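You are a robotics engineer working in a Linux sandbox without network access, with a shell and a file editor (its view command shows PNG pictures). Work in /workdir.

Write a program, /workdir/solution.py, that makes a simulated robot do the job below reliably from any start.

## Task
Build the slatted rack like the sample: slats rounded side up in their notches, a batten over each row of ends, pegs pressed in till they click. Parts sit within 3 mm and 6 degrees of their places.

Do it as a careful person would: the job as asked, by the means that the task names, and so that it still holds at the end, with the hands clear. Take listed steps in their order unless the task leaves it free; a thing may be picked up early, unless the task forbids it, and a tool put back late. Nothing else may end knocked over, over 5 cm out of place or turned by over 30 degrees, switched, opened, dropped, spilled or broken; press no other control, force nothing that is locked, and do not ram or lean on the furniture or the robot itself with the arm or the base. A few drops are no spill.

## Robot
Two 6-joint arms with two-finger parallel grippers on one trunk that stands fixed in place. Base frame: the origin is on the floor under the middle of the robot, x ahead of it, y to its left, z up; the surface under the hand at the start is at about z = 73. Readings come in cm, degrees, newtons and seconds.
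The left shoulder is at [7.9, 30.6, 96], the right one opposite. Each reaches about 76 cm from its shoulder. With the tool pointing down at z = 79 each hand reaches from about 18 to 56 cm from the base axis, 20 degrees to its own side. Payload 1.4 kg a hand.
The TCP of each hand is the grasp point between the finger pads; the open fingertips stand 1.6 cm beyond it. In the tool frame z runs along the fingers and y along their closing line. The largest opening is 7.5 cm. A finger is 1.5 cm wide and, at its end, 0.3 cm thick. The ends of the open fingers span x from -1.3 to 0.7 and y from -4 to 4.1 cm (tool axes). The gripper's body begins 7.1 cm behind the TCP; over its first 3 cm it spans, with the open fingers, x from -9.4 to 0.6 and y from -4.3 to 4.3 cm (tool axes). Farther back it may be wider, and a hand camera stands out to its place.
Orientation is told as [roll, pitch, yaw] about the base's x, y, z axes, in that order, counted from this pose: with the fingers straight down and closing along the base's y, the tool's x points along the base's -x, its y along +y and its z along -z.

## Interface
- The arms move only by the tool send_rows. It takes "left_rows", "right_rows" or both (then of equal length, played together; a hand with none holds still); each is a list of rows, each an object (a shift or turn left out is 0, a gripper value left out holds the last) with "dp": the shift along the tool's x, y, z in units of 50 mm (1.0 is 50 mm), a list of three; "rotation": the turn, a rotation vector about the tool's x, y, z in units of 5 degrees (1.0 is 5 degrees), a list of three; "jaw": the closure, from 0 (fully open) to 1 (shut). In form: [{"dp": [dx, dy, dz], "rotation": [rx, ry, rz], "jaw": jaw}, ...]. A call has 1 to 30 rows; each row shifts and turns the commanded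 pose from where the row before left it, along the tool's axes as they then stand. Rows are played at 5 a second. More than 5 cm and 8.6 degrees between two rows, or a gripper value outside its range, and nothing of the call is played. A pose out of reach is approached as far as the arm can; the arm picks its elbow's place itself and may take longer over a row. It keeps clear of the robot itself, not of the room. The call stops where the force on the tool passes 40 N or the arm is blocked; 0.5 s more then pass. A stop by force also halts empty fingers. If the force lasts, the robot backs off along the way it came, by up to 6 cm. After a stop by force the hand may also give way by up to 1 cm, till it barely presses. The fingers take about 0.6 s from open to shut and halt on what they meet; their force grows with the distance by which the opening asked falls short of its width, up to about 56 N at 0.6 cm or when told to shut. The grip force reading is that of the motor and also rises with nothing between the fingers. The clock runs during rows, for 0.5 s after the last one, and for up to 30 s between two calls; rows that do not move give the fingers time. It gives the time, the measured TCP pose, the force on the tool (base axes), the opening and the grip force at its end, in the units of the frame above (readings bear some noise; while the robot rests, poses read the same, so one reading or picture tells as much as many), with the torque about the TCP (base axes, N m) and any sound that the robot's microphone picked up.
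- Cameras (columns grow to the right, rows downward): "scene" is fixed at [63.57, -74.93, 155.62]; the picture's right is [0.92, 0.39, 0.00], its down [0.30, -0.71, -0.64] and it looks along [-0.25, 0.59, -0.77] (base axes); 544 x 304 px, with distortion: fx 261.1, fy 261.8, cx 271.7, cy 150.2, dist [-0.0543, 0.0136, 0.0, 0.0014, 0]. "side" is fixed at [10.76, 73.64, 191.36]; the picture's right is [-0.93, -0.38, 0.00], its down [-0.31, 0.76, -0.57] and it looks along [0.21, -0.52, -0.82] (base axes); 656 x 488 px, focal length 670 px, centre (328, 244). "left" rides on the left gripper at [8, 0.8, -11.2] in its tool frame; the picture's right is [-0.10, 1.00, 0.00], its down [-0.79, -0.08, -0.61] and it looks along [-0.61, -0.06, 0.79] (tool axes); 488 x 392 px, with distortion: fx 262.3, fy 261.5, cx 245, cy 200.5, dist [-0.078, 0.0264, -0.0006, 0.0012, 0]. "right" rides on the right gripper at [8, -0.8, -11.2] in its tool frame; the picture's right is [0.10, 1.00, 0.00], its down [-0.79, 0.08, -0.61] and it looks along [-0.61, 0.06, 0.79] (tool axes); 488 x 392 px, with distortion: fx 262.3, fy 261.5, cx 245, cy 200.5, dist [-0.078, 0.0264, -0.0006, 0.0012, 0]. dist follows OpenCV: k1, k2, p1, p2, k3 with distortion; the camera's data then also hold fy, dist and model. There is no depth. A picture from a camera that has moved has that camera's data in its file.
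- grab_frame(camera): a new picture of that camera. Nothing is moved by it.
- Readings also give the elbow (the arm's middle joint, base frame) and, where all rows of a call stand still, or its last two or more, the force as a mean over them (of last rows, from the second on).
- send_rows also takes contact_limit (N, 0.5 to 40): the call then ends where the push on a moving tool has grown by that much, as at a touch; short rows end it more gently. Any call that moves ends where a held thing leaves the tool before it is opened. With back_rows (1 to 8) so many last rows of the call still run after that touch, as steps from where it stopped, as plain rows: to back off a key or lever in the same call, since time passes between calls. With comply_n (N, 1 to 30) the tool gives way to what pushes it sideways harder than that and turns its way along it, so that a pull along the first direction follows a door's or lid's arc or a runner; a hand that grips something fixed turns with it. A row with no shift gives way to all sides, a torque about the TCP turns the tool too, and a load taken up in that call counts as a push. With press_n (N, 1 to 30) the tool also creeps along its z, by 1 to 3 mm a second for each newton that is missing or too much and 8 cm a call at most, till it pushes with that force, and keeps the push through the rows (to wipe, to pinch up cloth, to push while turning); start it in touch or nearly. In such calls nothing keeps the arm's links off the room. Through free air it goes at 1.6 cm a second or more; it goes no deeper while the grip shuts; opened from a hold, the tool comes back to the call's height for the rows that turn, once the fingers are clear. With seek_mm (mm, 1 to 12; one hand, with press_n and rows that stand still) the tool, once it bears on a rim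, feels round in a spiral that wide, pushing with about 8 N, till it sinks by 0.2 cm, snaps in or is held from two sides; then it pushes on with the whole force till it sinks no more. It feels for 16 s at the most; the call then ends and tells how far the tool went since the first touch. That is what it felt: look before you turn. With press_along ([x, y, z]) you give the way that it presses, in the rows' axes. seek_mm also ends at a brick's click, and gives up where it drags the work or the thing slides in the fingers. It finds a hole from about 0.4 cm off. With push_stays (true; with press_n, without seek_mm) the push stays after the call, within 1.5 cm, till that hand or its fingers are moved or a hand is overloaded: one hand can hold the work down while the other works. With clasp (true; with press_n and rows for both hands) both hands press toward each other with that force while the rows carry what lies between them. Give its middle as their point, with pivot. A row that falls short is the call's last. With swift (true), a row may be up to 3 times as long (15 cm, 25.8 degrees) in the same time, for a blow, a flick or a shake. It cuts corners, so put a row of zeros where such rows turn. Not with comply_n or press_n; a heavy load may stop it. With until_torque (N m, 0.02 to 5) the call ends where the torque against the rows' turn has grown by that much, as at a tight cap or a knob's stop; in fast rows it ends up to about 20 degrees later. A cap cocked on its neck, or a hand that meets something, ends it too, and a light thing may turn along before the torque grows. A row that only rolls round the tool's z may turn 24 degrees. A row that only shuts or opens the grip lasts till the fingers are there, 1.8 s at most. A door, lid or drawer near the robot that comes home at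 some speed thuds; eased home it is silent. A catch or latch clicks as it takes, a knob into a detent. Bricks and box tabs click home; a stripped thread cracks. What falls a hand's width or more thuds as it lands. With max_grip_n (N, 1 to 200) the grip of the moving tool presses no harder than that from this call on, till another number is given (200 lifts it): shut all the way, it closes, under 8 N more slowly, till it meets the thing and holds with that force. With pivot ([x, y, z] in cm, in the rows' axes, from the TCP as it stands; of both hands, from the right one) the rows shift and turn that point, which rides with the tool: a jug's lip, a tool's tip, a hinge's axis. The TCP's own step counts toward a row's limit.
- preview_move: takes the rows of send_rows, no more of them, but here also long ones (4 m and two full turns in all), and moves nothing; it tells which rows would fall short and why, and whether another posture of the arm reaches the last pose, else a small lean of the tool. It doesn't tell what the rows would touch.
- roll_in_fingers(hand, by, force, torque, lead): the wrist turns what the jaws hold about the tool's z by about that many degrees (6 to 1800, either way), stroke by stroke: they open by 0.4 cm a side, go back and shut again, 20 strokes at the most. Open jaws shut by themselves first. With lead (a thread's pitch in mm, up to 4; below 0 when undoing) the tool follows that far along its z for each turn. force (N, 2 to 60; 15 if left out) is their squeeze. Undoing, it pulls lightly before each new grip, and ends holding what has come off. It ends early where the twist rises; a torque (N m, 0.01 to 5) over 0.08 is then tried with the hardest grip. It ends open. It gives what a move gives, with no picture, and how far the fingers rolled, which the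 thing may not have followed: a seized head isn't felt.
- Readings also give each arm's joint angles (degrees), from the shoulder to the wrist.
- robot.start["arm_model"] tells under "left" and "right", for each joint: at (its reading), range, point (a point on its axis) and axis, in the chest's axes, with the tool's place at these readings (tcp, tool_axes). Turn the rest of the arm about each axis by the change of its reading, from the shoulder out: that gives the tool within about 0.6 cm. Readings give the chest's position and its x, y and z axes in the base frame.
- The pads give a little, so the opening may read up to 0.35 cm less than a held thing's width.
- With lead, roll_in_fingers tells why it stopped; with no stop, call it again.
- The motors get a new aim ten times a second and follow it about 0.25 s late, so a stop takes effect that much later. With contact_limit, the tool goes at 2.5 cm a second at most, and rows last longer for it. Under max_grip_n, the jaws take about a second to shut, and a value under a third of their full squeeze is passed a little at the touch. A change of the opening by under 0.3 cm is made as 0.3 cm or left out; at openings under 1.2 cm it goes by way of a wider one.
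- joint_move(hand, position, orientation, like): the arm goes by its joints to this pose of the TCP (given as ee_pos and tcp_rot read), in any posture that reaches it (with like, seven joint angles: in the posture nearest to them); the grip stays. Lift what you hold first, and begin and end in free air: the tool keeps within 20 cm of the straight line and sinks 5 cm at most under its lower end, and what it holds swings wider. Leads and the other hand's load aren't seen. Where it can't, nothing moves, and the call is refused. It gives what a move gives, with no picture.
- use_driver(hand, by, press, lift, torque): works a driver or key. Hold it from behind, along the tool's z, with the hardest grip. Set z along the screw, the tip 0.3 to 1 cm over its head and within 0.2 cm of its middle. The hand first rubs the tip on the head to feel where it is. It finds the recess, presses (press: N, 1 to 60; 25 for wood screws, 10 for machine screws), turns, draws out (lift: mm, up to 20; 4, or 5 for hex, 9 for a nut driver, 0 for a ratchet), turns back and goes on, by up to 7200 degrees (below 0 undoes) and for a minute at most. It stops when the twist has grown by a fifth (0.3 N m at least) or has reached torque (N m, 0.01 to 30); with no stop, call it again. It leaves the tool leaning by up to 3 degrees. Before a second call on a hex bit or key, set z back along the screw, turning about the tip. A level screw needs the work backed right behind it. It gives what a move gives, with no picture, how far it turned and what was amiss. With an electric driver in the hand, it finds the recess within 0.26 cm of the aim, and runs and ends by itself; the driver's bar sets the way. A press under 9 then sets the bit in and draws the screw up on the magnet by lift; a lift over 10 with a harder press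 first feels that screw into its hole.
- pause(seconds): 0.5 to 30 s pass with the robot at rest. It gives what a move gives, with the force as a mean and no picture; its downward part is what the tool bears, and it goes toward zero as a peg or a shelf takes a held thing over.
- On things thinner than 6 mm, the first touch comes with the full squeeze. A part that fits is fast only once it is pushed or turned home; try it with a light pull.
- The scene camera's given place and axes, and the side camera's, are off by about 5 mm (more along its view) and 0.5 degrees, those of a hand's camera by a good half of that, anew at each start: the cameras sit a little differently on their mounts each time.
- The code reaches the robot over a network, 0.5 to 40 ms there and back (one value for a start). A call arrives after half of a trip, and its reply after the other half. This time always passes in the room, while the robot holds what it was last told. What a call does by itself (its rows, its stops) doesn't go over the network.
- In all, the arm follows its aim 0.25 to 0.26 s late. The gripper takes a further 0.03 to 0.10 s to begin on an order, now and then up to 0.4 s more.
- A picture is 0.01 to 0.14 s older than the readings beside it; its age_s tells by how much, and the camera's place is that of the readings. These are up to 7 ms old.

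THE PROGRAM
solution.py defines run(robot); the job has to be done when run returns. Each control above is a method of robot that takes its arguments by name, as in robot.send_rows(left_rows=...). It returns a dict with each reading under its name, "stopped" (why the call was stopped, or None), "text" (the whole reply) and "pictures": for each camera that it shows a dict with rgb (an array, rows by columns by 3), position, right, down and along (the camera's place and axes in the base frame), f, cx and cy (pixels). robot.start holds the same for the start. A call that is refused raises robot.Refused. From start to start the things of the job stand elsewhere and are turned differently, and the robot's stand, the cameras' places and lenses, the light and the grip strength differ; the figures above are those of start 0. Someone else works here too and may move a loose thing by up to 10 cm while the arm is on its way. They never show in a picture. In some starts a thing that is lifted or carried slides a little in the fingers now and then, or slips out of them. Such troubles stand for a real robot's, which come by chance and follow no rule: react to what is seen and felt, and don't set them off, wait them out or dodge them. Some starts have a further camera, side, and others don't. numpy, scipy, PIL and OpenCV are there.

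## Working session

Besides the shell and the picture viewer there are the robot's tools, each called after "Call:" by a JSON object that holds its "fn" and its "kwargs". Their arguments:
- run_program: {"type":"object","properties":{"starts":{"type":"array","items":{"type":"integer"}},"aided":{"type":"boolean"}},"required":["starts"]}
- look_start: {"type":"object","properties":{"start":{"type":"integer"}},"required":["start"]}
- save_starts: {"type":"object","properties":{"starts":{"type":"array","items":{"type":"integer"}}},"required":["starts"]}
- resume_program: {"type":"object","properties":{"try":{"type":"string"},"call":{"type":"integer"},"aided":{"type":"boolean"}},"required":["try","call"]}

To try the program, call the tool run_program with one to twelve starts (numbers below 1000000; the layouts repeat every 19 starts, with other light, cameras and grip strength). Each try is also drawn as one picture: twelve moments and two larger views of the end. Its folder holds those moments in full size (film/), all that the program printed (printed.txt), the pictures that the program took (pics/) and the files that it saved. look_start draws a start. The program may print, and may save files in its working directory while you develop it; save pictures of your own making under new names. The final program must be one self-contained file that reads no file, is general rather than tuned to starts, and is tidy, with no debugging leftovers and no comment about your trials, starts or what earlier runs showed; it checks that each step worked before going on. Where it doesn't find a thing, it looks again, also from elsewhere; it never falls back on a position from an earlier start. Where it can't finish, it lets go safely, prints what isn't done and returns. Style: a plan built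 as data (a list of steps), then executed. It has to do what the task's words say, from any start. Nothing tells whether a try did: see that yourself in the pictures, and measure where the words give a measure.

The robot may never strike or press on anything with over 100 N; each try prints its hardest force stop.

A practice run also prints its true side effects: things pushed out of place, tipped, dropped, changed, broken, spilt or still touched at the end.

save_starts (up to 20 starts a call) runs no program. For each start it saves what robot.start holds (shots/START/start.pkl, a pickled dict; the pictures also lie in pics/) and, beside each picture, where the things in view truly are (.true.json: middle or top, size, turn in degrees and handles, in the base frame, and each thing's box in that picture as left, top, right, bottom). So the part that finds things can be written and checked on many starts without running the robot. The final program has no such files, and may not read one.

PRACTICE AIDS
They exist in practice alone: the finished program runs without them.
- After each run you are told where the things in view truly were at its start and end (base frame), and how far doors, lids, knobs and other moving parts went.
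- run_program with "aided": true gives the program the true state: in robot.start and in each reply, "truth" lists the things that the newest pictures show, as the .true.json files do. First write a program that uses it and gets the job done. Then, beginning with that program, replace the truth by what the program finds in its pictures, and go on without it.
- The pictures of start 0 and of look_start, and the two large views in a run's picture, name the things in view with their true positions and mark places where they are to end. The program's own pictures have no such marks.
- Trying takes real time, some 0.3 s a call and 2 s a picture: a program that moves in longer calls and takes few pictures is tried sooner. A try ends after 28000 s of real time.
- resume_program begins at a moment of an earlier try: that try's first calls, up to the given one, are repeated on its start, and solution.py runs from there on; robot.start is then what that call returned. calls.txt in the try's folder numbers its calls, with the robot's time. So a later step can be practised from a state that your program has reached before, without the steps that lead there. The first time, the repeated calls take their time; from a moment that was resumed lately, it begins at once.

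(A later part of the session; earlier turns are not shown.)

Call:
{"fn": "run_program", "kwargs": {"starts": [25,26,27,28,29,30,31,32,33,35,36,37], "aided": true}}

```text
start 25: the program ran to its end; ended at 1435 s after 842 calls; force stops 0; side effects: none; picture: runs/041_start25/film.png
truly, at the start (base frame, cm): notched rack frame middle [56.5, -5.0, 74.5], turned -90.0 degrees; wide green slat middle [48.7, 22.1, 73.6], turned 85.0 degrees; narrow pale slat middle [42.7, 38.0, 73.6], turned -94.0 degrees; narrow pale slat middle [56.5, 32.6, 73.6], turned -86.0 degrees; narrow pale slat middle [42.3, 28.2, 73.6], turned -87.0 degrees; wide green slat middle [56.0, -36.1, 73.6], turned -92.0 degrees; narrow pale slat middle [56.9, 17.0, 73.6], turned 87.0 degrees; narrow pale slat middle [67.3, -27.2, 73.6], turned 89.0 degrees; narrow pale slat middle [59.0, -32.2, 73.6], turned -88.0 degrees; wide green slat middle [65.3, -46.2, 73.6], turned -61.0 degrees; dark batten middle [33.0, -7.7, 73.5], turned -85.0 degrees; dark batten middle [41.2, -8.6, 73.5], turned -82.0 degrees; wooden peg middle [45.3, -42.6, 73.9], turned 149.0 degrees; wooden peg middle [51.0, -27.6, 73.9], turned -133.0 degrees; wooden peg middle [52.8, -46.9, 73.7], turned -104.0 degrees; wooden peg middle [32.3, -40.1, 73.7], turned -29.0 degrees
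truly, at the end (base frame, cm): notched rack frame middle [55.5, -5.1, 74.5], turned -95.0 degrees; wide green slat middle [56.8, 8.2, 75.4], turned 85.0 degrees; narrow pale slat middle [56.5, 4.8, 75.4], turned -96.0 degrees; narrow pale slat middle [56.2, 1.5, 75.4], turned -96.0 degrees; narrow pale slat middle [55.9, -1.8, 75.4], turned -95.0 degrees; wide green slat middle [55.6, -5.1, 75.4], turned -95.0 degrees; narrow pale slat middle [55.3, -8.4, 75.4], turned 85.0 degrees; narrow pale slat middle [54.9, -11.8, 75.4], turned 85.0 degrees; narrow pale slat middle [54.6, -15.1, 75.4], turned -95.0 degrees; wide green slat middle [54.3, -18.4, 75.4], turned -96.0 degrees; dark batten middle [47.1, -4.3, 76.6], turned -95.0 degrees; dark batten middle [64.1, -5.9, 76.6], turned -96.0 degrees; wooden peg middle [62.6, -22.2, 76.4], turned -95.0 degrees; wooden peg middle [65.7, 10.3, 76.3], turned 159.0 degrees; wooden peg middle [45.5, -20.5, 76.4], turned -128.0 degrees; wooden peg middle [48.5, 11.9, 76.4], turned 9.0 degrees
[stock 18: 15+0] | 129  left arm does not reach| [stock 139: 3+12] | 140  standing peg is not where it was| [stock 150: 3+12] [stock 198: 0+15] | 198 The rack is built.|

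start 26: the program ran to its end; ended at 1529 s after 874 calls; force stops 0; side effects: none; picture: runs/041_start26/film.png
truly, at the start (base frame, cm): notched rack frame middle [51.5, 2.7, 74.5], turned -88.0 degrees; wide green slat middle [48.6, 33.1, 73.6], turned -87.0 degrees; narrow pale slat middle [72.6, 38.1, 73.6], turned 41.0 degrees; narrow pale slat middle [42.7, 45.4, 73.6], turned -101.0 degrees; narrow pale slat middle [54.9, 38.9, 73.6], turned -94.0 degrees; wide green slat middle [54.6, -25.9, 73.6], turned -92.0 degrees; narrow pale slat middle [40.9, 28.9, 73.6], turned 88.0 degrees; narrow pale slat middle [51.5, -17.5, 73.6], turned -90.0 degrees; narrow pale slat middle [54.4, -21.5, 73.6], turned -90.0 degrees; wide green slat middle [64.5, -33.6, 73.6], turned -92.0 degrees; dark batten middle [30.1, 1.8, 73.5], turned -94.0 degrees; dark batten middle [36.3, 4.9, 73.5], turned -87.0 degrees; wooden peg middle [48.5, -33.6, 73.9], turned 174.0 degrees; wooden peg middle [62.4, -39.4, 73.9], turned 86.0 degrees; wooden peg middle [29.7, -39.6, 73.7], turned 25.0 degrees; wooden peg middle [27.7, -30.9, 73.7], turned -105.0 degrees
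truly, at the end (base frame, cm): notched rack frame middle [50.4, 1.9, 74.5], turned -90.0 degrees; wide green slat middle [50.5, 15.3, 75.4], turned -90.0 degrees; narrow pale slat middle [50.4, 11.9, 75.4], turned 90.0 degrees; narrow pale slat middle [50.5, 8.5, 75.4], turned -90.0 degrees; narrow pale slat middle [50.5, 5.2, 75.4], turned -90.0 degrees; wide green slat middle [50.5, 1.9, 75.4], turned -90.0 degrees; narrow pale slat middle [50.5, -1.5, 75.4], turned 90.0 degrees; narrow pale slat middle [50.4, -4.8, 75.4], turned -90.0 degrees; narrow pale slat middle [50.4, -8.2, 75.4], turned -90.0 degrees; wide green slat middle [50.4, -11.5, 75.4], turned -91.0 degrees; dark batten middle [59.0, 1.9, 76.6], turned -90.0 degrees; dark batten middle [41.9, 1.9, 76.6], turned -90.0 degrees; wooden peg middle [59.1, 18.1, 76.3], turned 60.0 degrees; wooden peg middle [58.9, -14.5, 76.4], turned -49.0 degrees; wooden peg middle [41.8, -14.4, 76.5], turned -47.0 degrees; wooden peg middle [42.0, 18.2, 76.4], turned 132.0 degrees
[stock 28: 15+0] | 43  pale slat is not where it was| [stock 63: 13+2] | 130  left arm does not reach| [stock 150: 5+10] | 161  peg lies badly in fingers| [stock 171: 4+11] [stock 230: 0+15] | 230 The rack is built.|

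start 27: the program ran to its end; ended at 1331 s after 772 calls; force stops 0; side effects: none; picture: runs/041_start27/film.png
truly, at the start (base frame, cm): notched rack frame middle [48.8, -10.6, 74.5], turned -88.0 degrees; wide green slat middle [47.1, 16.4, 73.6], turned -93.0 degrees; narrow pale slat middle [42.6, 34.5, 73.6], turned -120.0 degrees; narrow pale slat middle [51.2, 26.2, 73.6], turned -86.0 degrees; narrow pale slat middle [38.1, 21.8, 73.6], turned 90.0 degrees; wide green slat middle [42.1, -41.5, 73.6], turned -97.0 degrees; narrow pale slat middle [51.9, 11.2, 73.6], turned -80.0 degrees; narrow pale slat middle [49.2, -33.7, 73.6], turned -91.0 degrees; narrow pale slat middle [46.5, -37.0, 73.6], turned -89.0 degrees; wide green slat middle [66.0, -47.8, 73.6], turned -91.0 degrees; dark batten middle [26.4, -2.6, 73.5], turned -93.0 degrees; dark batten middle [32.5, -10.2, 73.5], turned -89.0 degrees; wooden peg middle [22.7, -29.8, 73.9], turned -53.0 degrees; wooden peg middle [23.9, -47.9, 73.9], turned -38.0 degrees; wooden peg middle [46.2, -52.9, 73.7], turned 149.0 degrees; wooden peg middle [33.1, -54.3, 73.7], turned 13.0 degrees
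truly, at the end (base frame, cm): notched rack frame middle [47.2, -10.3, 74.5], turned -87.0 degrees; wide green slat middle [46.4, 3.1, 75.4], turned -87.0 degrees; narrow pale slat middle [46.6, -0.2, 75.4], turned -87.0 degrees; narrow pale slat middle [46.8, -3.6, 75.4], turned -87.0 degrees; narrow pale slat middle [47.0, -6.9, 75.4], turned 93.0 degrees; wide green slat middle [47.2, -10.3, 75.4], turned -87.0 degrees; narrow pale slat middle [47.4, -13.7, 75.4], turned -87.0 degrees; narrow pale slat middle [47.6, -17.0, 75.4], turned -87.0 degrees; narrow pale slat middle [47.7, -20.3, 75.4], turned -87.0 degrees; wide green slat middle [47.9, -23.6, 75.4], turned -87.0 degrees; dark batten middle [38.7, -10.7, 76.6], turned -87.0 degrees; dark batten middle [55.7, -9.8, 76.6], turned -87.0 degrees; wooden peg middle [37.7, 5.5, 76.3], turned 138.0 degrees; wooden peg middle [54.9, 6.5, 76.4], turned 93.0 degrees; wooden peg middle [56.7, -26.1, 76.4], turned -73.0 degrees; wooden peg middle [39.5, -27.0, 76.4], turned -117.0 degrees
| 21  right arm fell short| [stock 41: 15+0] [stock 195: 0+15] | 195 The rack is built.|

start 28: the program ran to its end; ended at 1391 s after 831 calls; force stops 0; side effects: none; picture: runs/041_start28/film.png
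truly, at the start (base frame, cm): notched rack frame middle [53.3, -1.5, 74.5], turned -93.0 degrees; wide green slat middle [61.8, 21.7, 73.6], turned -77.0 degrees; narrow pale slat middle [40.8, 45.1, 73.6], turned -118.0 degrees; narrow pale slat middle [46.7, 37.5, 73.6], turned -89.0 degrees; narrow pale slat middle [39.7, 29.6, 73.6], turned -104.0 degrees; wide green slat middle [50.5, -31.3, 73.6], turned -91.0 degrees; narrow pale slat middle [38.2, 22.0, 73.6], turned -98.0 degrees; narrow pale slat middle [51.5, -23.6, 73.6], turned -93.0 degrees; narrow pale slat middle [52.5, -27.3, 73.6], turned -92.0 degrees; wide green slat middle [52.0, -39.7, 73.6], turned -91.0 degrees; dark batten middle [31.0, -0.1, 73.5], turned -95.0 degrees; dark batten middle [39.2, -6.2, 73.5], turned -90.0 degrees; wooden peg middle [48.2, -46.2, 73.9], turned 18.0 degrees; wooden peg middle [36.8, -44.2, 73.9], turned -59.0 degrees; wooden peg middle [28.2, -26.3, 73.7], turned 81.0 degrees; wooden peg middle [30.9, -42.5, 73.7], turned 35.0 degrees
truly, at the end (base frame, cm): notched rack frame middle [52.2, -1.5, 74.5], turned -98.0 degrees; wide green slat middle [52.2, -1.5, 75.4], turned -98.0 degrees; narrow pale slat middle [53.6, 8.5, 75.4], turned -98.0 degrees; narrow pale slat middle [53.1, 5.1, 75.4], turned -98.0 degrees; narrow pale slat middle [52.7, 1.8, 75.4], turned -98.0 degrees; wide green slat middle [54.0, 11.8, 75.4], turned -98.0 degrees; narrow pale slat middle [51.8, -4.8, 75.4], turned -98.0 degrees; narrow pale slat middle [51.3, -8.1, 75.4], turned -98.0 degrees; narrow pale slat middle [50.8, -11.5, 75.4], turned -98.0 degrees; wide green slat middle [50.3, -14.7, 75.4], turned -98.0 degrees; dark batten middle [43.7, -0.3, 76.6], turned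 -98.0 degrees; dark batten middle [60.6, -2.7, 76.6], turned -98.0 degrees; wooden peg middle [58.5, -18.8, 76.4], turned -40.0 degrees; wooden peg middle [62.9, 13.5, 76.4], turned 112.0 degrees; wooden peg middle [45.9, 15.8, 76.3], turned -166.0 degrees; wooden peg middle [41.4, -16.5, 76.4], turned -141.0 degrees
[stock 18: 15+0] | 19  a peg stood on its head| [stock 29: 15+0] | 59  held thing left tool| [stock 69: 11+4] | 95  held thing left tool| [stock 105: 8+7] [stock 196: 0+15] | 196 The rack is built.|

start 29: the program ran to its end; ended at 2353 s after 1394 calls; force stops 0; side effects: none; picture: runs/041_start29/film.png
truly, at the start (base frame, cm): notched rack frame middle [46.9, 4.5, 74.5], turned -89.0 degrees; wide green slat middle [33.3, 31.2, 73.6], turned -93.0 degrees; narrow pale slat middle [56.8, 41.4, 73.6], turned -60.0 degrees; narrow pale slat middle [35.7, 41.8, 73.6], turned -71.0 degrees; narrow pale slat middle [60.5, 30.6, 73.6], turned -84.0 degrees; wide green slat middle [44.5, -27.6, 73.6], turned -96.0 degrees; narrow pale slat middle [54.1, 49.2, 73.6], turned 90.0 degrees; narrow pale slat middle [47.7, -16.9, 73.6], turned -94.0 degrees; narrow pale slat middle [42.4, -23.1, 73.6], turned -87.0 degrees; wide green slat middle [46.2, -35.2, 73.6], turned 83.0 degrees; dark batten middle [26.0, 3.9, 73.5], turned -95.0 degrees; dark batten middle [32.3, 3.9, 73.5], turned -92.0 degrees; wooden peg middle [26.6, -38.4, 73.9], turned -127.0 degrees; wooden peg middle [22.8, -32.8, 73.9], turned 55.0 degrees; wooden peg middle [44.1, -42.0, 73.7], turned -20.0 degrees; wooden peg middle [23.7, -25.7, 73.7], turned -63.0 degrees
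truly, at the end (base frame, cm): notched rack frame middle [46.0, 5.1, 74.5], turned -89.0 degrees; wide green slat middle [45.7, 18.5, 75.4], turned -89.0 degrees; narrow pale slat middle [45.8, 11.8, 75.4], turned -89.0 degrees; narrow pale slat middle [45.9, 8.4, 75.4], turned -89.0 degrees; narrow pale slat middle [46.0, 1.8, 75.4], turned -89.0 degrees; wide green slat middle [46.0, 5.1, 75.4], turned -89.0 degrees; narrow pale slat middle [45.8, 15.2, 75.4], turned 91.0 degrees; narrow pale slat middle [46.1, -1.6, 75.4], turned -89.0 degrees; narrow pale slat middle [46.1, -4.9, 75.4], turned -89.0 degrees; wide green slat middle [46.2, -8.3, 75.4], turned 91.0 degrees; dark batten middle [54.5, 5.3, 76.6], turned -89.0 degrees; dark batten middle [37.5, 4.9, 76.6], turned -89.0 degrees; wooden peg middle [54.9, -11.0, 76.4], turned -28.0 degrees; wooden peg middle [54.3, 21.6, 76.4], turned 71.0 degrees; wooden peg middle [37.7, -11.3, 76.3], turned -89.0 degrees; wooden peg middle [37.1, 21.3, 76.4], turned 136.0 degrees
[stock 18: 15+0] | 156  peg does not go into frame's hole| [stock 176: 2+13] | 177  a peg stood on its head| [stock 187: 2+13] | 220  peg does not go into batten's hole| [stock 230: 2+13] | 250  peg is not where it was| [stock 260: 1+14] | 261  no part can be brought to its place| [stock 281: 1+14] [stock 304: 0+15] | 304 The rack is built.|

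start 30: the program ran to its end; ended at 1369 s after 794 calls; force stops 0; side effects: none; picture: runs/041_start30/film.png
truly, at the start (base frame, cm): notched rack frame middle [56.0, 3.9, 74.5], turned -92.0 degrees; wide green slat middle [61.6, 32.0, 73.6], turned -86.0 degrees; narrow pale slat middle [42.2, 50.1, 73.6], turned -112.0 degrees; narrow pale slat middle [69.0, 45.0, 73.6], turned 98.0 degrees; narrow pale slat middle [55.3, 37.3, 73.6], turned -87.0 degrees; wide green slat middle [66.0, -26.9, 73.6], turned -92.0 degrees; narrow pale slat middle [55.7, 24.9, 73.6], turned -87.0 degrees; narrow pale slat middle [47.7, -40.2, 73.6], turned -71.0 degrees; narrow pale slat middle [57.3, -21.6, 73.6], turned 81.0 degrees; wide green slat middle [61.2, -32.5, 73.6], turned -98.0 degrees; dark batten middle [35.4, 7.2, 73.5], turned -83.0 degrees; dark batten middle [41.8, 5.0, 73.5], turned -90.0 degrees; wooden peg middle [46.6, -32.5, 73.9], turned -128.0 degrees; wooden peg middle [36.5, -14.7, 73.9], turned 40.0 degrees; wooden peg middle [30.4, -32.7, 73.7], turned -82.0 degrees; wooden peg middle [44.4, -20.5, 73.7], turned 13.0 degrees
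truly, at the end (base frame, cm): notched rack frame middle [54.8, 3.9, 74.5], turned -90.0 degrees; wide green slat middle [54.8, 17.3, 75.4], turned -90.0 degrees; narrow pale slat middle [54.8, 13.9, 75.4], turned -90.0 degrees; narrow pale slat middle [54.8, 10.6, 75.4], turned 90.0 degrees; narrow pale slat middle [54.8, 7.2, 75.4], turned -90.0 degrees; wide green slat middle [54.8, 3.9, 75.4], turned -91.0 degrees; narrow pale slat middle [54.8, 0.5, 75.4], turned -90.0 degrees; narrow pale slat middle [54.8, -6.1, 75.4], turned -90.0 degrees; narrow pale slat middle [54.8, -2.8, 75.4], turned 90.0 degrees; wide green slat middle [54.8, -9.5, 75.4], turned -90.0 degrees; dark batten middle [46.3, 3.9, 76.6], turned -90.0 degrees; dark batten middle [63.4, 3.9, 76.6], turned -90.0 degrees; wooden peg middle [63.3, -12.5, 76.4], turned -92.0 degrees; wooden peg middle [46.3, 20.2, 76.3], turned 134.0 degrees; wooden peg middle [46.1, -12.4, 76.4], turned -134.0 degrees; wooden peg middle [63.5, 20.1, 76.4], turned -153.0 degrees
[stock 28: 15+0] [stock 182: 0+15] | 182 The rack is built.|

start 31: the program ran to its end; ended at 1189 s after 567 calls; force stops 0; side effects: none; picture: runs/041_start31/film.png
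truly, at the start (base frame, cm): notched rack frame middle [56.5, 0.0, 74.5], turned -90.0 degrees; wide green slat middle [61.5, 28.2, 73.6], turned 84.0 degrees; narrow pale slat middle [72.1, 43.7, 73.6], turned 58.0 degrees; narrow pale slat middle [43.0, 34.5, 73.6], turned -176.0 degrees; narrow pale slat middle [58.4, 34.3, 73.6], turned -99.0 degrees; wide green slat middle [61.3, -34.4, 73.6], turned 77.0 degrees; narrow pale slat middle [59.8, 21.0, 73.6], turned -97.0 degrees; narrow pale slat middle [57.5, -20.2, 73.6], turned -91.0 degrees; narrow pale slat middle [57.2, -28.8, 73.6], turned -90.0 degrees; wide green slat middle [44.2, -36.6, 73.6], turned 0.0 degrees; dark batten middle [36.9, 25.0, 73.5], turned 88.0 degrees; dark batten middle [41.8, 0.0, 73.5], turned -90.0 degrees; wooden peg middle [55.5, -44.6, 73.9], turned -96.0 degrees; wooden peg middle [34.3, -21.0, 73.9], turned 14.0 degrees; wooden peg middle [49.1, -36.9, 73.7], turned -104.0 degrees; wooden peg middle [34.9, -12.3, 73.7], turned -102.0 degrees
truly, at the end (base frame, cm): notched rack frame middle [56.4, 0.0, 74.5], turned -90.0 degrees; wide green slat middle [56.5, 0.0, 75.4], turned 90.0 degrees; narrow pale slat middle [72.1, 43.7, 73.6], turned 58.0 degrees; narrow pale slat middle [56.5, 6.7, 75.4], turned -90.0 degrees; narrow pale slat middle [56.5, 3.3, 75.4], turned -90.0 degrees; wide green slat middle [56.5, -13.4, 75.4], turned 90.0 degrees; narrow pale slat middle [56.5, -3.4, 75.4], turned -90.0 degrees; narrow pale slat middle [56.5, -6.7, 75.4], turned -90.0 degrees; narrow pale slat middle [56.5, -10.1, 75.4], turned -90.0 degrees; wide green slat middle [44.2, -36.6, 73.6], turned 0.0 degrees; dark batten middle [36.9, 25.0, 73.5], turned 88.0 degrees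; dark batten middle [41.8, 0.0, 73.5], turned -90.0 degrees; wooden peg middle [55.5, -44.6, 73.9], turned -96.0 degrees; wooden peg middle [34.3, -21.0, 73.9], turned 14.0 degrees; wooden peg middle [49.1, -36.9, 73.7], turned -104.0 degrees; wooden peg middle [34.9, -12.3, 73.7], turned -102.0 degrees
[stock 28: 15+0] | 79  pale slat is not where it was| [stock 99: 8+7] | 101  pale slat is not where it was| [stock 121: 7+7] | 121  no part can be brought to its place| [stock 141: 7+7] | 141  no part can be brought to its place| [stock 161: 7+7] | 161  no part can be brought to its place| [stock 181: 7+7] | 181  no part can be brought to its place| [stock 201: 7+7] | 201  no part can be brought to its place| [stock 221: 7+7] | 221  no part can be brought to its place| | 221 near left peg), press_peg (near left peg), lay_out|

start 32: the program ran to its end; ended at 1416 s after 824 calls; force stops 0; side effects: none; picture: runs/041_start32/film.png
truly, at the start (base frame, cm): notched rack frame middle [56.5, -5.0, 74.5], turned -90.0 degrees; wide green slat middle [56.3, 20.5, 73.6], turned 95.0 degrees; narrow pale slat middle [56.8, 27.3, 73.6], turned -96.0 degrees; narrow pale slat middle [70.4, 34.4, 73.6], turned -85.0 degrees; narrow pale slat middle [43.2, 30.5, 73.6], turned 176.0 degrees; wide green slat middle [67.3, -41.6, 73.6], turned 66.0 degrees; narrow pale slat middle [63.6, 15.8, 73.6], turned 94.0 degrees; narrow pale slat middle [57.4, -25.1, 73.6], turned 89.0 degrees; narrow pale slat middle [56.2, -30.3, 73.6], turned -89.0 degrees; wide green slat middle [50.8, -51.2, 73.6], turned 90.0 degrees; dark batten middle [36.8, 18.3, 73.5], turned 88.0 degrees; dark batten middle [42.0, -3.1, 73.5], turned -91.0 degrees; wooden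 peg middle [52.9, -38.9, 73.9], turned -76.0 degrees; wooden peg middle [35.2, -17.1, 73.9], turned 96.0 degrees; wooden peg middle [35.6, -22.8, 73.7], turned 38.0 degrees; wooden peg middle [47.9, -41.9, 73.7], turned 35.0 degrees
truly, at the end (base frame, cm): notched rack frame middle [54.5, -5.0, 74.5], turned -95.0 degrees; wide green slat middle [55.6, 8.3, 75.4], turned 85.0 degrees; narrow pale slat middle [55.4, 5.0, 75.4], turned 85.0 degrees; narrow pale slat middle [54.3, -8.4, 75.4], turned -95.0 degrees; narrow pale slat middle [55.1, 1.6, 75.4], turned 85.0 degrees; wide green slat middle [54.5, -5.0, 75.4], turned 86.0 degrees; narrow pale slat middle [54.8, -1.7, 75.4], turned 85.0 degrees; narrow pale slat middle [54.0, -11.7, 75.4], turned 85.0 degrees; narrow pale slat middle [53.7, -15.1, 75.4], turned -95.0 degrees; wide green slat middle [53.4, -18.4, 75.4], turned 85.0 degrees; dark batten middle [46.0, -4.3, 76.6], turned 85.0 degrees; dark batten middle [63.0, -5.7, 76.6], turned -95.0 degrees; wooden peg middle [44.6, -20.6, 76.4], turned -121.0 degrees; wooden peg middle [64.4, 10.5, 76.4], turned 86.0 degrees; wooden peg middle [47.3, 11.9, 76.4], turned 72.0 degrees; wooden peg middle [61.7, -22.0, 76.3], turned -93.0 degrees
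[stock 28: 15+0] [stock 187: 0+15] | 187 The rack is built.|

start 33: the program ran to its end; ended at 1272 s after 754 calls; force stops 0; side effects: none; picture: runs/041_start33/film.png
truly, at the start (base frame, cm): notched rack frame middle [51.8, 3.8, 74.5], turned -91.0 degrees; wide green slat middle [51.1, 26.9, 73.6], turned -91.0 degrees; narrow pale slat middle [41.7, 41.5, 73.6], turned -102.0 degrees; narrow pale slat middle [51.5, 37.0, 73.6], turned -90.0 degrees; narrow pale slat middle [56.8, 32.4, 73.6], turned 99.0 degrees; wide green slat middle [59.7, -32.5, 73.6], turned -85.0 degrees; narrow pale slat middle [36.3, 28.2, 73.6], turned 168.0 degrees; narrow pale slat middle [52.1, -19.4, 73.6], turned -106.0 degrees; narrow pale slat middle [50.9, -28.0, 73.6], turned -90.0 degrees; wide green slat middle [54.4, -42.5, 73.6], turned 112.0 degrees; dark batten middle [31.0, 0.0, 73.5], turned -90.0 degrees; dark batten middle [36.8, 0.0, 73.5], turned -90.0 degrees; wooden peg middle [27.6, -26.5, 73.9], turned 36.0 degrees; wooden peg middle [26.6, -13.1, 73.9], turned 121.0 degrees; wooden peg middle [42.2, -41.6, 73.7], turned -109.0 degrees; wooden peg middle [32.9, -20.8, 73.7], turned 35.0 degrees
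truly, at the end (base frame, cm): notched rack frame middle [49.9, 3.6, 74.5], turned -89.0 degrees; wide green slat middle [49.7, 17.0, 75.4], turned -89.0 degrees; narrow pale slat middle [49.8, 13.7, 75.4], turned -89.0 degrees; narrow pale slat middle [49.9, 10.3, 75.4], turned -89.0 degrees; narrow pale slat middle [49.9, 7.0, 75.4], turned 91.0 degrees; wide green slat middle [50.0, 3.7, 75.4], turned -89.0 degrees; narrow pale slat middle [50.1, 0.3, 75.4], turned -89.0 degrees; narrow pale slat middle [50.1, -3.0, 75.4], turned -89.0 degrees; narrow pale slat middle [50.2, -6.4, 75.4], turned -89.0 degrees; wide green slat middle [50.2, -9.8, 75.4], turned 91.0 degrees; dark batten middle [58.5, 3.9, 76.6], turned -89.0 degrees; dark batten middle [41.4, 3.5, 76.6], turned -89.0 degrees; wooden peg middle [58.9, -12.5, 76.4], turned -104.0 degrees; wooden peg middle [41.1, 19.8, 76.3], turned 105.0 degrees; wooden peg middle [41.7, -12.8, 76.4], turned -118.0 degrees; wooden peg middle [58.2, 20.1, 76.3], turned 76.0 degrees
[stock 18: 15+0] | 42  held thing left tool| [stock 52: 12+3] [stock 178: 0+15] | 178 The rack is built.|

start 35: the program ran to its end; ended at 1251 s after 621 calls; force stops 0; side effects: none; picture: runs/041_start35/film.png
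truly, at the start (base frame, cm): notched rack frame middle [49.0, -4.9, 74.5], turned -92.0 degrees; wide green slat middle [60.6, 23.5, 73.6], turned -94.0 degrees; narrow pale slat middle [47.0, 41.1, 73.6], turned -43.0 degrees; narrow pale slat middle [51.3, 31.2, 73.6], turned -92.0 degrees; narrow pale slat middle [40.4, 23.3, 73.6], turned -88.0 degrees; wide green slat middle [48.3, -40.2, 73.6], turned -96.0 degrees; narrow pale slat middle [44.1, 16.3, 73.6], turned -94.0 degrees; narrow pale slat middle [48.6, -26.1, 73.6], turned -92.0 degrees; narrow pale slat middle [51.7, -31.1, 73.6], turned -81.0 degrees; wide green slat middle [45.1, -45.9, 73.6], turned 89.0 degrees; dark batten middle [26.3, 10.4, 73.5], turned -87.0 degrees; dark batten middle [33.6, -5.5, 73.5], turned -84.0 degrees; wooden peg middle [23.8, -14.5, 73.9], turned 60.0 degrees; wooden peg middle [24.9, -35.9, 73.9], turned 123.0 degrees; wooden peg middle [30.5, -49.9, 73.7], turned 119.0 degrees; wooden peg middle [38.0, -32.2, 73.7], turned 91.0 degrees
truly, at the end (base frame, cm): notched rack frame middle [48.9, -4.8, 74.5], turned -92.0 degrees; wide green slat middle [60.6, 23.5, 73.6], turned -94.0 degrees; narrow pale slat middle [47.0, 41.1, 73.6], turned -43.0 degrees; narrow pale slat middle [49.2, 1.8, 75.4], turned -92.0 degrees; narrow pale slat middle [49.1, -1.5, 75.4], turned -92.0 degrees; wide green slat middle [48.8, -4.8, 75.4], turned -92.0 degrees; narrow pale slat middle [48.8, -8.2, 75.4], turned -92.0 degrees; narrow pale slat middle [48.7, -11.5, 75.4], turned -92.0 degrees; narrow pale slat middle [48.6, -14.9, 75.4], turned -92.0 degrees; wide green slat middle [48.5, -18.2, 75.4], turned 88.0 degrees; dark batten middle [26.3, 10.4, 73.5], turned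 -87.0 degrees; dark batten middle [33.6, -5.5, 73.5], turned -84.0 degrees; wooden peg middle [23.8, -14.5, 73.9], turned 60.0 degrees; wooden peg middle [24.9, -35.9, 73.9], turned 123.0 degrees; wooden peg middle [30.5, -49.9, 73.7], turned 119.0 degrees; wooden peg middle [38.0, -32.2, 73.7], turned 91.0 degrees
[stock 28: 15+0] | 80  pale slat is not where it was| [stock 100: 7+7] | 100  no part can be brought to its place| [stock 120: 7+7] | 120  no part can be brought to its place| [stock 140: 7+7] | 140  no part can be brought to its place| [stock 160: 7+7] | 160  no part can be brought to its place| [stock 180: 7+7] | 180  no part can be brought to its place| [stock 200: 8+7] | 205  pale slat is not where it was| [stock 225: 8+6] | 236  no part can be brought to its place| | 236 near left peg), press_peg (near left peg), lay_out|

start 36: the program ran to its end; ended at 1693 s after 828 calls; force stops 0; side effects: none; picture: runs/041_start36/film.png
truly, at the start (base frame, cm): notched rack frame middle [46.1, 8.4, 74.5], turned -92.0 degrees; wide green slat middle [36.1, 37.4, 73.6], turned -99.0 degrees; narrow pale slat middle [46.5, 53.3, 73.6], turned 83.0 degrees; narrow pale slat middle [35.4, 46.7, 73.6], turned 92.0 degrees; narrow pale slat middle [46.0, 42.6, 73.6], turned -91.0 degrees; wide green slat middle [44.4, -22.7, 73.6], turned -82.0 degrees; narrow pale slat middle [41.2, 30.6, 73.6], turned 97.0 degrees; narrow pale slat middle [46.4, -12.8, 73.6], turned -92.0 degrees; narrow pale slat middle [44.7, -17.0, 73.6], turned -90.0 degrees; wide green slat middle [42.1, -30.9, 73.6], turned 78.0 degrees; dark batten middle [26.5, 14.6, 73.5], turned -91.0 degrees; dark batten middle [31.1, 6.4, 73.5], turned -90.0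 degrees; wooden peg middle [22.9, -32.6, 73.9], turned 135.0 degrees; wooden peg middle [23.3, -26.8, 73.9], turned 40.0 degrees; wooden peg middle [24.0, -21.7, 73.7], turned 70.0 degrees; wooden peg middle [21.2, -2.5, 73.7], turned -40.0 degrees
truly, at the end (base frame, cm): notched rack frame middle [46.0, 8.4, 74.5], turned -92.0 degrees; wide green slat middle [36.1, 37.4, 73.6], turned -99.0 degrees; narrow pale slat middle [46.2, 15.1, 75.4], turned 88.0 degrees; narrow pale slat middle [46.1, 11.8, 75.4], turned 88.0 degrees; narrow pale slat middle [45.9, 5.0, 75.4], turned -92.0 degrees; wide green slat middle [46.0, 8.4, 75.4], turned -92.0 degrees; narrow pale slat middle [45.8, 1.7, 75.4], turned 88.0 degrees; narrow pale slat middle [45.6, -1.6, 75.4], turned -92.0 degrees; narrow pale slat middle [43.5, -18.1, 73.6], turned 92.0 degrees; wide green slat middle [45.5, -4.9, 75.4], turned 88.0 degrees; dark batten middle [26.5, 14.6, 73.5], turned -91.0 degrees; dark batten middle [31.1, 6.4, 73.5], turned -90.0 degrees; wooden peg middle [22.9, -32.6, 73.9], turned 135.0 degrees; wooden peg middle [23.3, -26.8, 73.9], turned 40.0 degrees; wooden peg middle [24.0, -21.7, 73.7], turned 70.0 degrees; wooden peg middle [21.2, -2.5, 73.7], turned -40.0 degrees
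[stock 18: 15+0] | 28  held thing left tool| [stock 48: 14+1] | 56  pale slat is not where it was| [stock 76: 13+2] | 84  pale slat is not where it was| [stock 104: 12+3] | 136  a pale slat lay off its flat side| [stock 156: 8+7] | 158  right arm is held back| [stock 178: 8+7] | 180  a pale slat lay off its flat side| [stock 200: 8+7] | 202  a pale slat lay off its flat side| [stock 222: 8+7] | 223  pale slat is not where it was| [stock 243: 8+7] | 245  a pale slat lay off its flat side| [stock 265: 8+7] | 267  a pale slat lay off its flat side| [stock 287: 8+7] | 289  pale slat is not where it was| | 289 near left peg), press_peg (near left peg), lay_out|

start 37: the program ran to its end; ended at 1226 s after 758 calls; force stops 0; side effects: none; picture: runs/041_start37/film.png
truly, at the start (base frame, cm): notched rack frame middle [52.2, 0.8, 74.5], turned -95.0 degrees; wide green slat middle [51.5, 27.5, 73.6], turned -89.0 degrees; narrow pale slat middle [33.3, 28.8, 73.6], turned 37.0 degrees; narrow pale slat middle [56.7, 39.5, 73.6], turned -88.0 degrees; narrow pale slat middle [51.0, 32.9, 73.6], turned -95.0 degrees; wide green slat middle [38.3, -34.3, 73.6], turned -2.0 degrees; narrow pale slat middle [55.1, 23.4, 73.6], turned 88.0 degrees; narrow pale slat middle [62.4, -31.5, 73.6], turned 75.0 degrees; narrow pale slat middle [55.5, -20.0, 73.6], turned 89.0 degrees; wide green slat middle [54.8, -44.5, 73.6], turned 71.0 degrees; dark batten middle [31.6, 1.8, 73.5], turned -90.0 degrees; dark batten middle [36.8, -2.3, 73.5], turned -92.0 degrees; wooden peg middle [26.1, -27.4, 73.9], turned -151.0 degrees; wooden peg middle [44.3, -31.4, 73.9], turned 176.0 degrees; wooden peg middle [31.1, -46.5, 73.7], turned -154.0 degrees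; wooden peg middle [25.1, -6.0, 73.5], turned -179.0 degrees
truly, at the end (base frame, cm): notched rack frame middle [50.6, 0.9, 74.5], turned -101.0 degrees; wide green slat middle [50.6, 0.8, 75.4], turned -101.0 degrees; narrow pale slat middle [51.3, 4.1, 75.4], turned 79.0 degrees; narrow pale slat middle [52.6, 10.7, 75.4], turned -101.0 degrees; narrow pale slat middle [51.9, 7.4, 75.4], turned -101.0 degrees; wide green slat middle [53.2, 14.0, 75.4], turned 79.0 degrees; narrow pale slat middle [50.0, -2.4, 75.4], turned 79.0 degrees; narrow pale slat middle [48.6, -9.0, 75.4], turned 79.0 degrees; narrow pale slat middle [49.3, -5.7, 75.4], turned 79.0 degrees; wide green slat middle [48.0, -12.2, 75.4], turned 79.0 degrees; dark batten middle [42.3, 2.6, 76.6], turned -101.0 degrees; dark batten middle [59.0, -0.8, 76.6], turned -101.0 degrees; wooden peg middle [62.2, 15.2, 76.3], turned 78.0 degrees; wooden peg middle [55.9, -16.8, 76.4], turned -43.0 degrees; wooden peg middle [39.1, -13.5, 76.4], turned -132.0 degrees; wooden peg middle [45.3, 18.5, 76.4], turned -117.0 degrees
[stock 18: 15+0] [stock 160: 0+15] | 160 The rack is built.|
```

```bash
cd /workdir; cat tmp/st.py; echo; cat src/c_vision.py | sed -n '/^def hues/,$p'
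```

```text
exec(open('/workdir/tmp/log.py').read().split("if __name__")[0])
np.set_printoptions(precision=1,suppress=True,linewidth=200)
class R:
    class Refused(Exception): pass
    def __init__(s,st): s.start=st
    def grab_frame(s,camera): return s.start
def bench_at(run,shot):
    L,_=load(run); b=Bench(R(L[0]['start'])); S=[e for e in L if e['tag']=='place' and e['shot']<=shot][-1]['state']; named={p.name:p for p in PLACES}
    for a,(values,lead,drive) in zip(b.arms,S['arms']): a.errors.values,a.lead,a.drive=values,lead,drive
    b.frame,b.built=Thing('frame',S['frame']),{named[n]:w for n,w in S['built'].items()}; b.clicked={named[n] for n in S['clicked']}
    b.loose,b.table,b.outline,b.site=[Thing(*t,1) for t in S['loose']],S['table'],S['outline'],S['site']
    b.clutter=[e for e in L if e['tag']=='stock' and e['shot']<=shot][-1]['clutter']
    return b,L

def hues(colours):
    return np.log(colours) @ OPPONENT[1:].T


def balanced(rgb):
    """A picture without its colour cast, and with the hue that glare bleaches out of pale wood."""
    sparse = rgb[::4, ::4]
    grey = (norm(hues(sparse) - TABLE_HUE, axis=2) < 0.35) & (abs(sparse[..., 1] - 155) < 85)
    cast = np.median(hues(sparse[grey]), axis=0) - TABLE_HUE if grey.any() else np.zeros(2)
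    neutral = rgb / np.exp(np.linalg.solve(OPPONENT, np.r_[0, cast])).astype(np.float32)
    bleached = ((rgb[..., :2].min(2, keepdims=True) - 222) / 20).clip(0, 1)
    return neutral + bleached * (neutral[..., 1:2] * PALE_TINT - neutral)


class View:
    """A picture with its lens and the pose that it was taken from."""

    def __init__(self, picture, where):
        self.pose = where
        rgb = picture["rgb"].astype(np.float32) + 4
        layers = np.dstack([balanced(rgb), (rgb @ LUMA) ** GAMMA])
        self.layers = cv2.GaussianBlur(layers, (0, 0), 0.6)
        self.image = self.layers[..., :3]
        self.focal = np.array([picture["f"], picture.get("fy", picture["f"])])
        self.middle = np.array([picture["cx"], picture["cy"]])
        self.lens = np.array(picture.get("dist", np.zeros(5)), float)
        self.hidden = self.cover([])

    def cover(self, solids):
        """A mask of the picture's rim and of what these solids (in camera axes) cover."""
        mask = np.ones(self.image.shape[:2], np.uint8)
        mask[1:-1, 1:-1] = 0
        for corners in solids:
            if corners[:, 2].max() > 3:
                cv2.fillConvexPoly(mask, cv2.convexHull(self.pixels(corners).astype(np.int32)), 1)
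        return cv2.dilate(mask, np.ones((5, 5), np.uint8))

    def pixels(self, points):
        x, y = (points[:, :2] / np.maximum(points[:, 2:], 0.5)).T
        k1, k2, p1, p2, k3 = self.lens
        r2 = x * x + y * y
        gain = 1 + np.polyval([k3, k2, k1, 0], np.minimum(r2, 3))
        return self.middle + self.focal * np.c_[x * gain + 2 * p1 * x * y + p2 * (r2 + 2 * x * x),
                                                y * gain + 2 * p2 * x * y + p1 * (r2 + 2 * y * y)]

    def rays(self, pixels):
        """World directions through these pixels, one unit deep along the camera's axis."""
        flat = cv2.undistortPoints(((pixels - self.middle) / self.focal)[:, None], np.eye(3),
                                   self.lens)[:, 0]
        return np.c_[flat, np.ones(len(flat))] @ self.pose[:3, :3].T + 1e-9

    def shows(self, points):
        """Which of these points (in camera axes) are in the clear part of the picture."""
        column, row = np.clip(self.pixels(points), 0, np.array(self.hidden.shape[::-1]) - 1).T
        ahead = (points[:, 2] > 3) & (norm(points[:, :2], axis=1) < 1.5 * points[:, 2])
        return ahead & (self.hidden[row.astype(int), column.astype(int)] == 0)

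    def sample(self, pixels):
        return cv2.remap(self.layers, pixels.astype(np.float32), None, cv2.INTER_LINEAR,
                         borderMode=cv2.BORDER_REPLICATE)


def paint(things, origin, rays):
    """The depth and the (logarithmic) colour expected along each ray."""
    depth, colour = np.full(len(rays), np.inf), np.tile(TABLE_COLOUR, (len(rays), 1))
    for thing in things:
        rotation = thing.pose[:3, :3]
        reach, normal, hollow = thing.shape.cast((origin - thing.centre) @ rotation, rays @ rotation)
        shade = np.log(0.55 + 0.6 * (normal @ rotation[2]).clip(0, 0.75))
        own = np.where(hollow[:, None], HOLE_COLOUR, thing.shape.colour + shade[:, None])
        colour[reach < depth] = own[reach < depth]
        depth = np.minimum(depth, reach)
    return depth, colour


def image_edges(view, thing, index):
    """Where these edge points of a thing fall in a view, and the direction across each edge."""
    seen_from = inverse(view.pose) @ thing.pose
    points = thing.shape.points[index]
    pixels = view.pixels(apply(seen_from, points))
    along = view.pixels(apply(seen_from, points + 0.02 * thing.shape.tangents[index])) - pixels
    length = norm(along, axis=1) + 1e-9
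    return pixels, np.c_[-along[:, 1], along[:, 0]] / length[:, None], length / 0.02


def expected_edges(view, thing, scene):
    """The edge points of a thing that should show in a view, with the colour step at each
    and the side (-1, 1, or 0 for both) on which the thing's own hue lies."""
    points = apply(inverse(view.pose) @ thing.pose, thing.shape.points)
    index = np.flatnonzero(view.shows(points))
    if not len(index):
        return index, None, None
    pixels, across, scale = image_edges(view, thing, index)
    probes = pixels + np.array([-2.0, -0.05, 0.05, 2.0])[:, None, None] * across
    depth, colour = paint(scene, view.pose[:3, 3], view.rays(probes.reshape(-1, 2)))
    depth, colour = depth.reshape(4, -1), colour.reshape(4, -1, 3)
    step = (colour[3] - colour[0]) @ OPPONENT.T
    tints = norm(np.diff(colour, axis=0) @ OPPONENT[1:].T, axis=2)
    light = np.exp(GAMMA * colour @ LUMA)
    jumps = abs(np.diff(light, axis=0)) / light.max(0)
    new_hue = norm(step[:, 1:], axis=1) > 0.12
    curved = thing.kind.endswith(("slat", "peg"))
    rounded = new_hue & (tints[1] > 0.1) & curved
    alone = rounded | (jumps[0] + jumps[2] < np.maximum(jumps[1], 0.3))
    alone &= tints[0] + tints[2] < tints[1] + 0.35
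    plain = (new_hue & (tints[1] > 0.1)) | ((jumps[1] > 0.45) & (new_hue | (abs(step[:, 0]) > 0.2)))
    plain &= new_hue | (not curved)
    in_front = points[index, 2] - depth[1:3].min(0) < np.where(rounded, 1.5, 0.25)
    keep = plain & alone & in_front & (scale > 2)
    own = norm((colour - thing.shape.colour) @ OPPONENT[1:].T, axis=2) < 0.01
    step *= np.where(new_hue[:, None], (0.3, 1, 1), (1, 0, 0))
    return index[keep], step[keep], (new_hue * (1.0 * own[3] - own[0]))[keep]


def summit(curves, weights):
    """The place (in samples, with its fraction) and height of each curve's best local peak."""
    before, here, after = curves[:, :-2], curves[:, 1:-1], curves[:, 2:]
    heights = here * (here >= before) * (here >= after)
    rows, best = np.arange(len(curves)), (heights * weights[..., 1:-1]).argmax(1)
    fraction = (before - after) / np.minimum(before - 2 * here + after, -1e-9) / 2
    return best + 1 + fraction[rows, best].clip(-1, 1), (heights * (weights[..., 1:-1] > 0))[rows, best]


def find_edges(view, thing, pixels, across, steps, sides, reach):
    """How far across each expected edge the picture has such a step; nan where it has none.

    Colour picks the edge; brightness, which is sharper, places it wherever it changes too.
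    """
    offsets = np.arange(-reach - 2, reach + 2.01, 0.5)
    line = pixels[:, None] + offsets[:, None] * across[:, None]
    along = np.c_[across[:, 1], -across[:, 0]][:, None]
    profile = sum(view.sample(line + k * along) for k in (-1, 0, 1)) / 3
    slope, offsets = profile[:, 2:] - profile[:, :-2], offsets[1:-1]
    level = cv2.blur(profile[:, 1:-1], (9, 1), borderType=cv2.BORDER_REPLICATE)
    sought = steps / norm(steps, axis=1, keepdims=True) @ OPPONENT
    match = (slope[..., :3] / level[..., :3] * sought[:, None]).sum(2)
    weights = np.exp(-0.6 * (offsets / reach) ** 2)
    if thing.kind == "fingertips":
        match = abs(match)
    else:
        strange = norm(hues(profile[..., :3]) - OPPONENT[1:] @ thing.shape.colour, axis=2)
        match = np.maximum(match, 0.6 * (strange[:, :-2] - strange[:, 2:]) * sides[:, None])
        inner = np.where(sides[:, None] > 0, np.roll(strange, -4, 1), np.roll(strange, 4, 1))[:, 1:-1]
        weights = weights * (0.3 + np.exp(-(inner / 0.3) ** 2))
    place, height = summit(match, weights)
    polarity = np.where(steps[:, 1:].any(1)[:, None], np.sign(slope[..., 3]), np.sign(steps[:, :1]))
    contrast = slope[..., 3] * polarity / level[np.arange(len(place)), place.astype(int), 3:]
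    apart = abs(np.arange(len(offsets)) - place[:, None])
    sharp_place, sharpness = summit(contrast, np.maximum(1 - (apart / 4.5) ** 2, 0.1 * (apart < 10)))
    sharp = sharpness > np.where(abs(sharp_place - place) < 4.5, 0.1, 1)
    found = offsets[0] + np.where(sharp, sharp_place, place) / 2
    return np.where(height > 0.02, found, np.nan)


def measure_edges(lead, expected, reach):
    """How far the expected edges are off, and how they move when the leading part does."""
    slopes, offsets = [], []
    for view, part, index, steps, sides in expected:
        pixels, across, _ = image_edges(view, part, index)
        distance = apply(inverse(view.pose) @ part.pose, part.shape.points[index])[:, 2]
        blur = np.maximum(1, DRAWING_ERROR * view.focal[0] / distance)
        offsets.append(find_edges(view, part, pixels, across, steps, sides, reach) / blur)
        points = apply(inverse(lead.pose) @ part.pose, part.shape.points[index])
        moved = [view.pixels(apply(inverse(view.pose) @ lead.pose @ twist(1e-4 * e), points))
                 for e in np.eye(6)]
        slopes.append((((np.array(moved) - pixels) * across).sum(2) / blur).T / 1e-4)
    return np.vstack(slopes), np.concatenate(offsets)


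def fit(views, thing, others, doubt, reach, riders=()):
    """Moves a thing, with riders on it, till its edges lie on those found within reach pixels.

    doubt tells how far it may be off along (cm) and about (degrees) its own axes. The score is
    the share of the expected edges that is found, in the direction where that share is least.
    """
    guess, prior = thing.pose, np.diag((np.array(doubt) * np.repeat([1, np.pi / 180], 3)) ** -2.0)
    parts = [Thing(part.kind, part.pose) for part in (thing, *riders)]
    thing, seats = parts[0], [inverse(guess) @ rider.pose for rider in riders]
    for turn_number, reach in enumerate([r for r in (20, 14, 10, 7, 4) if r <= reach] + [3, 2]):
        if turn_number % 3 == 0 or reach == 2:
            expected = [(view, part, *expected_edges(view, part, [*parts, *others]))
                        for view in views for part in parts]
            expected = [entry for entry in expected if len(entry[2])]
        if sum(len(entry[2]) for entry in expected) < 12:
            return Thing(thing.kind, guess)
        slopes, offsets = measure_edges(thing, expected, reach)
        found, offsets = np.isfinite(offsets), np.nan_to_num(offsets)
        so_far, step = untwist(inverse(guess) @ thing.pose), np.zeros(6)
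        for width in np.geomspace(0.5 * reach, max(0.5, 0.12 * reach), 5):
            weighted = slopes.T * (found / (1 + ((offsets - slopes @ step) / width) ** 2))
            step = np.linalg.solve(weighted @ slopes + prior, weighted @ offsets - prior @ so_far)
        thing.pose = thing.pose @ twist(step)
        for rider, seat in zip(parts[1:], seats):
            rider.pose = thing.pose @ seat
    agreeing = slopes[found & (abs(offsets - slopes @ step) < 0.9)]
    thing.certainty = agreeing.T @ agreeing
    shares = np.linalg.solve(slopes.T @ slopes + prior, thing.certainty + prior)
    thing.score = min(np.linalg.eigvals(shares).real.min(), len(agreeing) / len(slopes))
    return thing


def presence(view, thing, others):
    """The share of a thing that has its own hue in a view rather than that of what lies behind."""
    middle = np.mean(thing.shape.solids[0], axis=0)
    points = apply(inverse(view.pose) @ thing.pose, middle + 0.6 * (thing.shape.points - middle))
    pixels = view.pixels(np.vstack([points[view.shows(points)], points[:1]]))
    own, behind = (paint(scene, view.pose[:3, 3], view.rays(pixels))[1] @ OPPONENT[1:].T
                   for scene in ([thing, *others], others))
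    seen = hues(view.sample(pixels[:, None])[:, 0, :3])
    votes = norm(seen - own, axis=1) < norm(seen - behind, axis=1)
    votes = votes[norm(own - behind, axis=1) > 0.25]
    return (votes.sum() + 2) / (len(votes) + 4)


def ring_marks(view, slat):
    """How dark the rings of a slat's nodes are along its right edge, its middle and its left edge."""
    half, top = slat.shape.corners.max(0)[1:]
    points = box(np.arange(-6, 6, 0.04), (-0.75 * half, 0, 0.75 * half), [top - 0.1])
    points[:, 2] -= 0.3 * (points[:, 1] / half) ** 2
    points, stretch = apply(inverse(view.pose) @ slat.pose, points), np.ones((15, 1))
    light = np.log(view.sample(view.pixels(points).reshape(-1, 3, 2))[..., 1])
    clear = cv2.erode(view.shows(points).reshape(-1, 3).astype(np.uint8), stretch)
    return (cv2.morphologyEx(light, cv2.MORPH_BLACKHAT, stretch) * clear).max(0)


def best_of(things, enough=np.inf):
    """The first thing with a score that is enough, or else the one with the highest."""
    best = None
    for thing in things:
        if best is None or thing.score > best.score:
            best = thing
        if best.score > enough:
            break
    return best


def likeness(view, kind):
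    """For each pixel: from 1 for the colour of this kind of part to -1 for another."""
    hue, wanted = hues(view.image) - TABLE_HUE, OPPONENT[1:] @ SHAPES[kind].colour - TABLE_HUE
    amount = hue @ wanted / (wanted @ wanted)
    aside = abs(hue @ (wanted[1], -wanted[0])) / (wanted @ wanted) / np.maximum(amount, 0.7)
    like = ((amount - 0.35) / 0.25).clip(0, 1) * ((0.6 - aside) / 0.2).clip(0, 1)
    if kind in ("pale slat", "peg"):
        red = view.image[..., 0]
        glint = red / cv2.morphologyEx(red, cv2.MORPH_OPEN, np.ones((19, 19))) * (red > 200)
        like = np.maximum(like, ((glint - 1.15) / 0.15).clip(0, 1) * (hue[..., 0] > -0.15))
    return 2 * like - 1


def novelty(view, kind, scene):
    """The likeness to a kind of part, as far as the things of a scene do not account for it."""
    rows, columns = view.hidden.shape
    pixels = box(np.arange(1, columns, 3), np.arange(1, rows, 3), [0])[:, :2]
    depth, colour = paint(scene, view.pose[:3, 3], view.rays(pixels))
    layers = np.c_[colour @ OPPONENT[1:].T, np.isfinite(depth)].reshape(-1, (rows + 1) // 3, 3)
    layers = cv2.resize(layers.transpose(1, 0, 2), (columns, rows), interpolation=cv2.INTER_NEAREST)
    expected, seen, own = layers[..., :2], hues(view.image), OPPONENT[1:] @ SHAPES[kind].colour
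    nearer = ((norm(seen - expected, axis=2) - norm(seen - own, axis=2)) / 0.08).clip(-1, 1)
    like = likeness(view, kind)
    telling = norm(expected - own, axis=2) > 0.15
    return np.where(layers[..., 2], np.minimum(like, nearer) * telling, like)


def floor_grid(region, cell, height):
    xs, ys = (np.arange(low, high, cell) for low, high in region)
    return np.stack(np.meshgrid(xs, ys, [height], indexing="ij"), -1)[:, :, 0]


def chart(view, values, grid, others):
    """Per-pixel values laid out on a grid of points; 0 where these are hidden or out of view."""
    seen_from = inverse(view.pose)
    taken = [apply(seen_from @ thing.pose, solid) for thing in others for solid in thing.shape.solids]
    values = (values * (view.hidden + view.cover(taken) == 0)).astype(np.float32)
    points = apply(seen_from, grid.reshape(-1, 3))
    pixels = view.pixels(points).astype(np.float32).reshape(*grid.shape[:2], 2)
    return cv2.remap(values, pixels, None, cv2.INTER_LINEAR) * view.shows(points).reshape(grid.shape[:2])


def stencil(kind, yaw, cell):
    """A kind's outline from above, as weights that are positive in it and negative around it."""
    half = int((norm(SHAPES[kind].corners[:, :2], axis=1).max() + 1.2) / cell)
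    inside = np.zeros((2 * half + 1, 2 * half + 1), np.uint8)
    for solid in SHAPES[kind].solids:
        outline = (apply(turn("z", yaw), solid)[:, 1::-1] / cell + half) * 16
        cv2.fillConvexPoly(inside, cv2.convexHull(outline.astype(np.int32)), 1, shift=4)
    distance = cv2.distanceTransform(1 - inside, cv2.DIST_L2, 3) * cell
    around = (distance > 0.2) & (distance < 1.1)
    return ((inside / inside.sum() - around / around.sum()) / 2).astype(np.float32)


def spot(views, maps, kind, others, height, region, most):
    """Likely places (x, y, yaw, likelihood) of a kind of part, from its likeness in each view."""
    cell, yaws = {"frame": (0.5, range(-45, 46, 3)), "batten": (0.4, range(-90, 90, 2)),
                  "peg": (0.2, range(0, 360, 15))}.get(kind, (0.3, range(-90, 90, 3)))
    grid = floor_grid(region, cell, height)
    votes = np.array([chart(view, values, grid, others) for view, values in zip(views, maps)])
    weights = [(30 / norm(grid - view.pose[:3, 3], axis=2)) ** 6 for view in views] * (votes != 0)
    votes = ((votes * weights).sum(0) / (weights.sum(0) + 1e-9)).astype(np.float32)
    scores = np.array([cv2.filter2D(votes, -1, stencil(kind, yaw, cell), borderType=0)
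                       for yaw in yaws])
    best, places = scores.max(0), []
    while len(places) < most and best.max() > 0.3:
        i, j = np.unravel_index(best.argmax(), best.shape)
        x, y, yaw = *grid[i, j, :2], yaws[scores[:, i, j].argmax()]
        places.append((x, y, yaw, best[i, j]))
        local = apply(inverse(shift(x, y) @ turn("z", yaw)), grid)
        best[(abs(local) < abs(SHAPES[kind].corners).max(0) + (1.0, 0.6, np.inf)).all(2)] = 0
    return places
```

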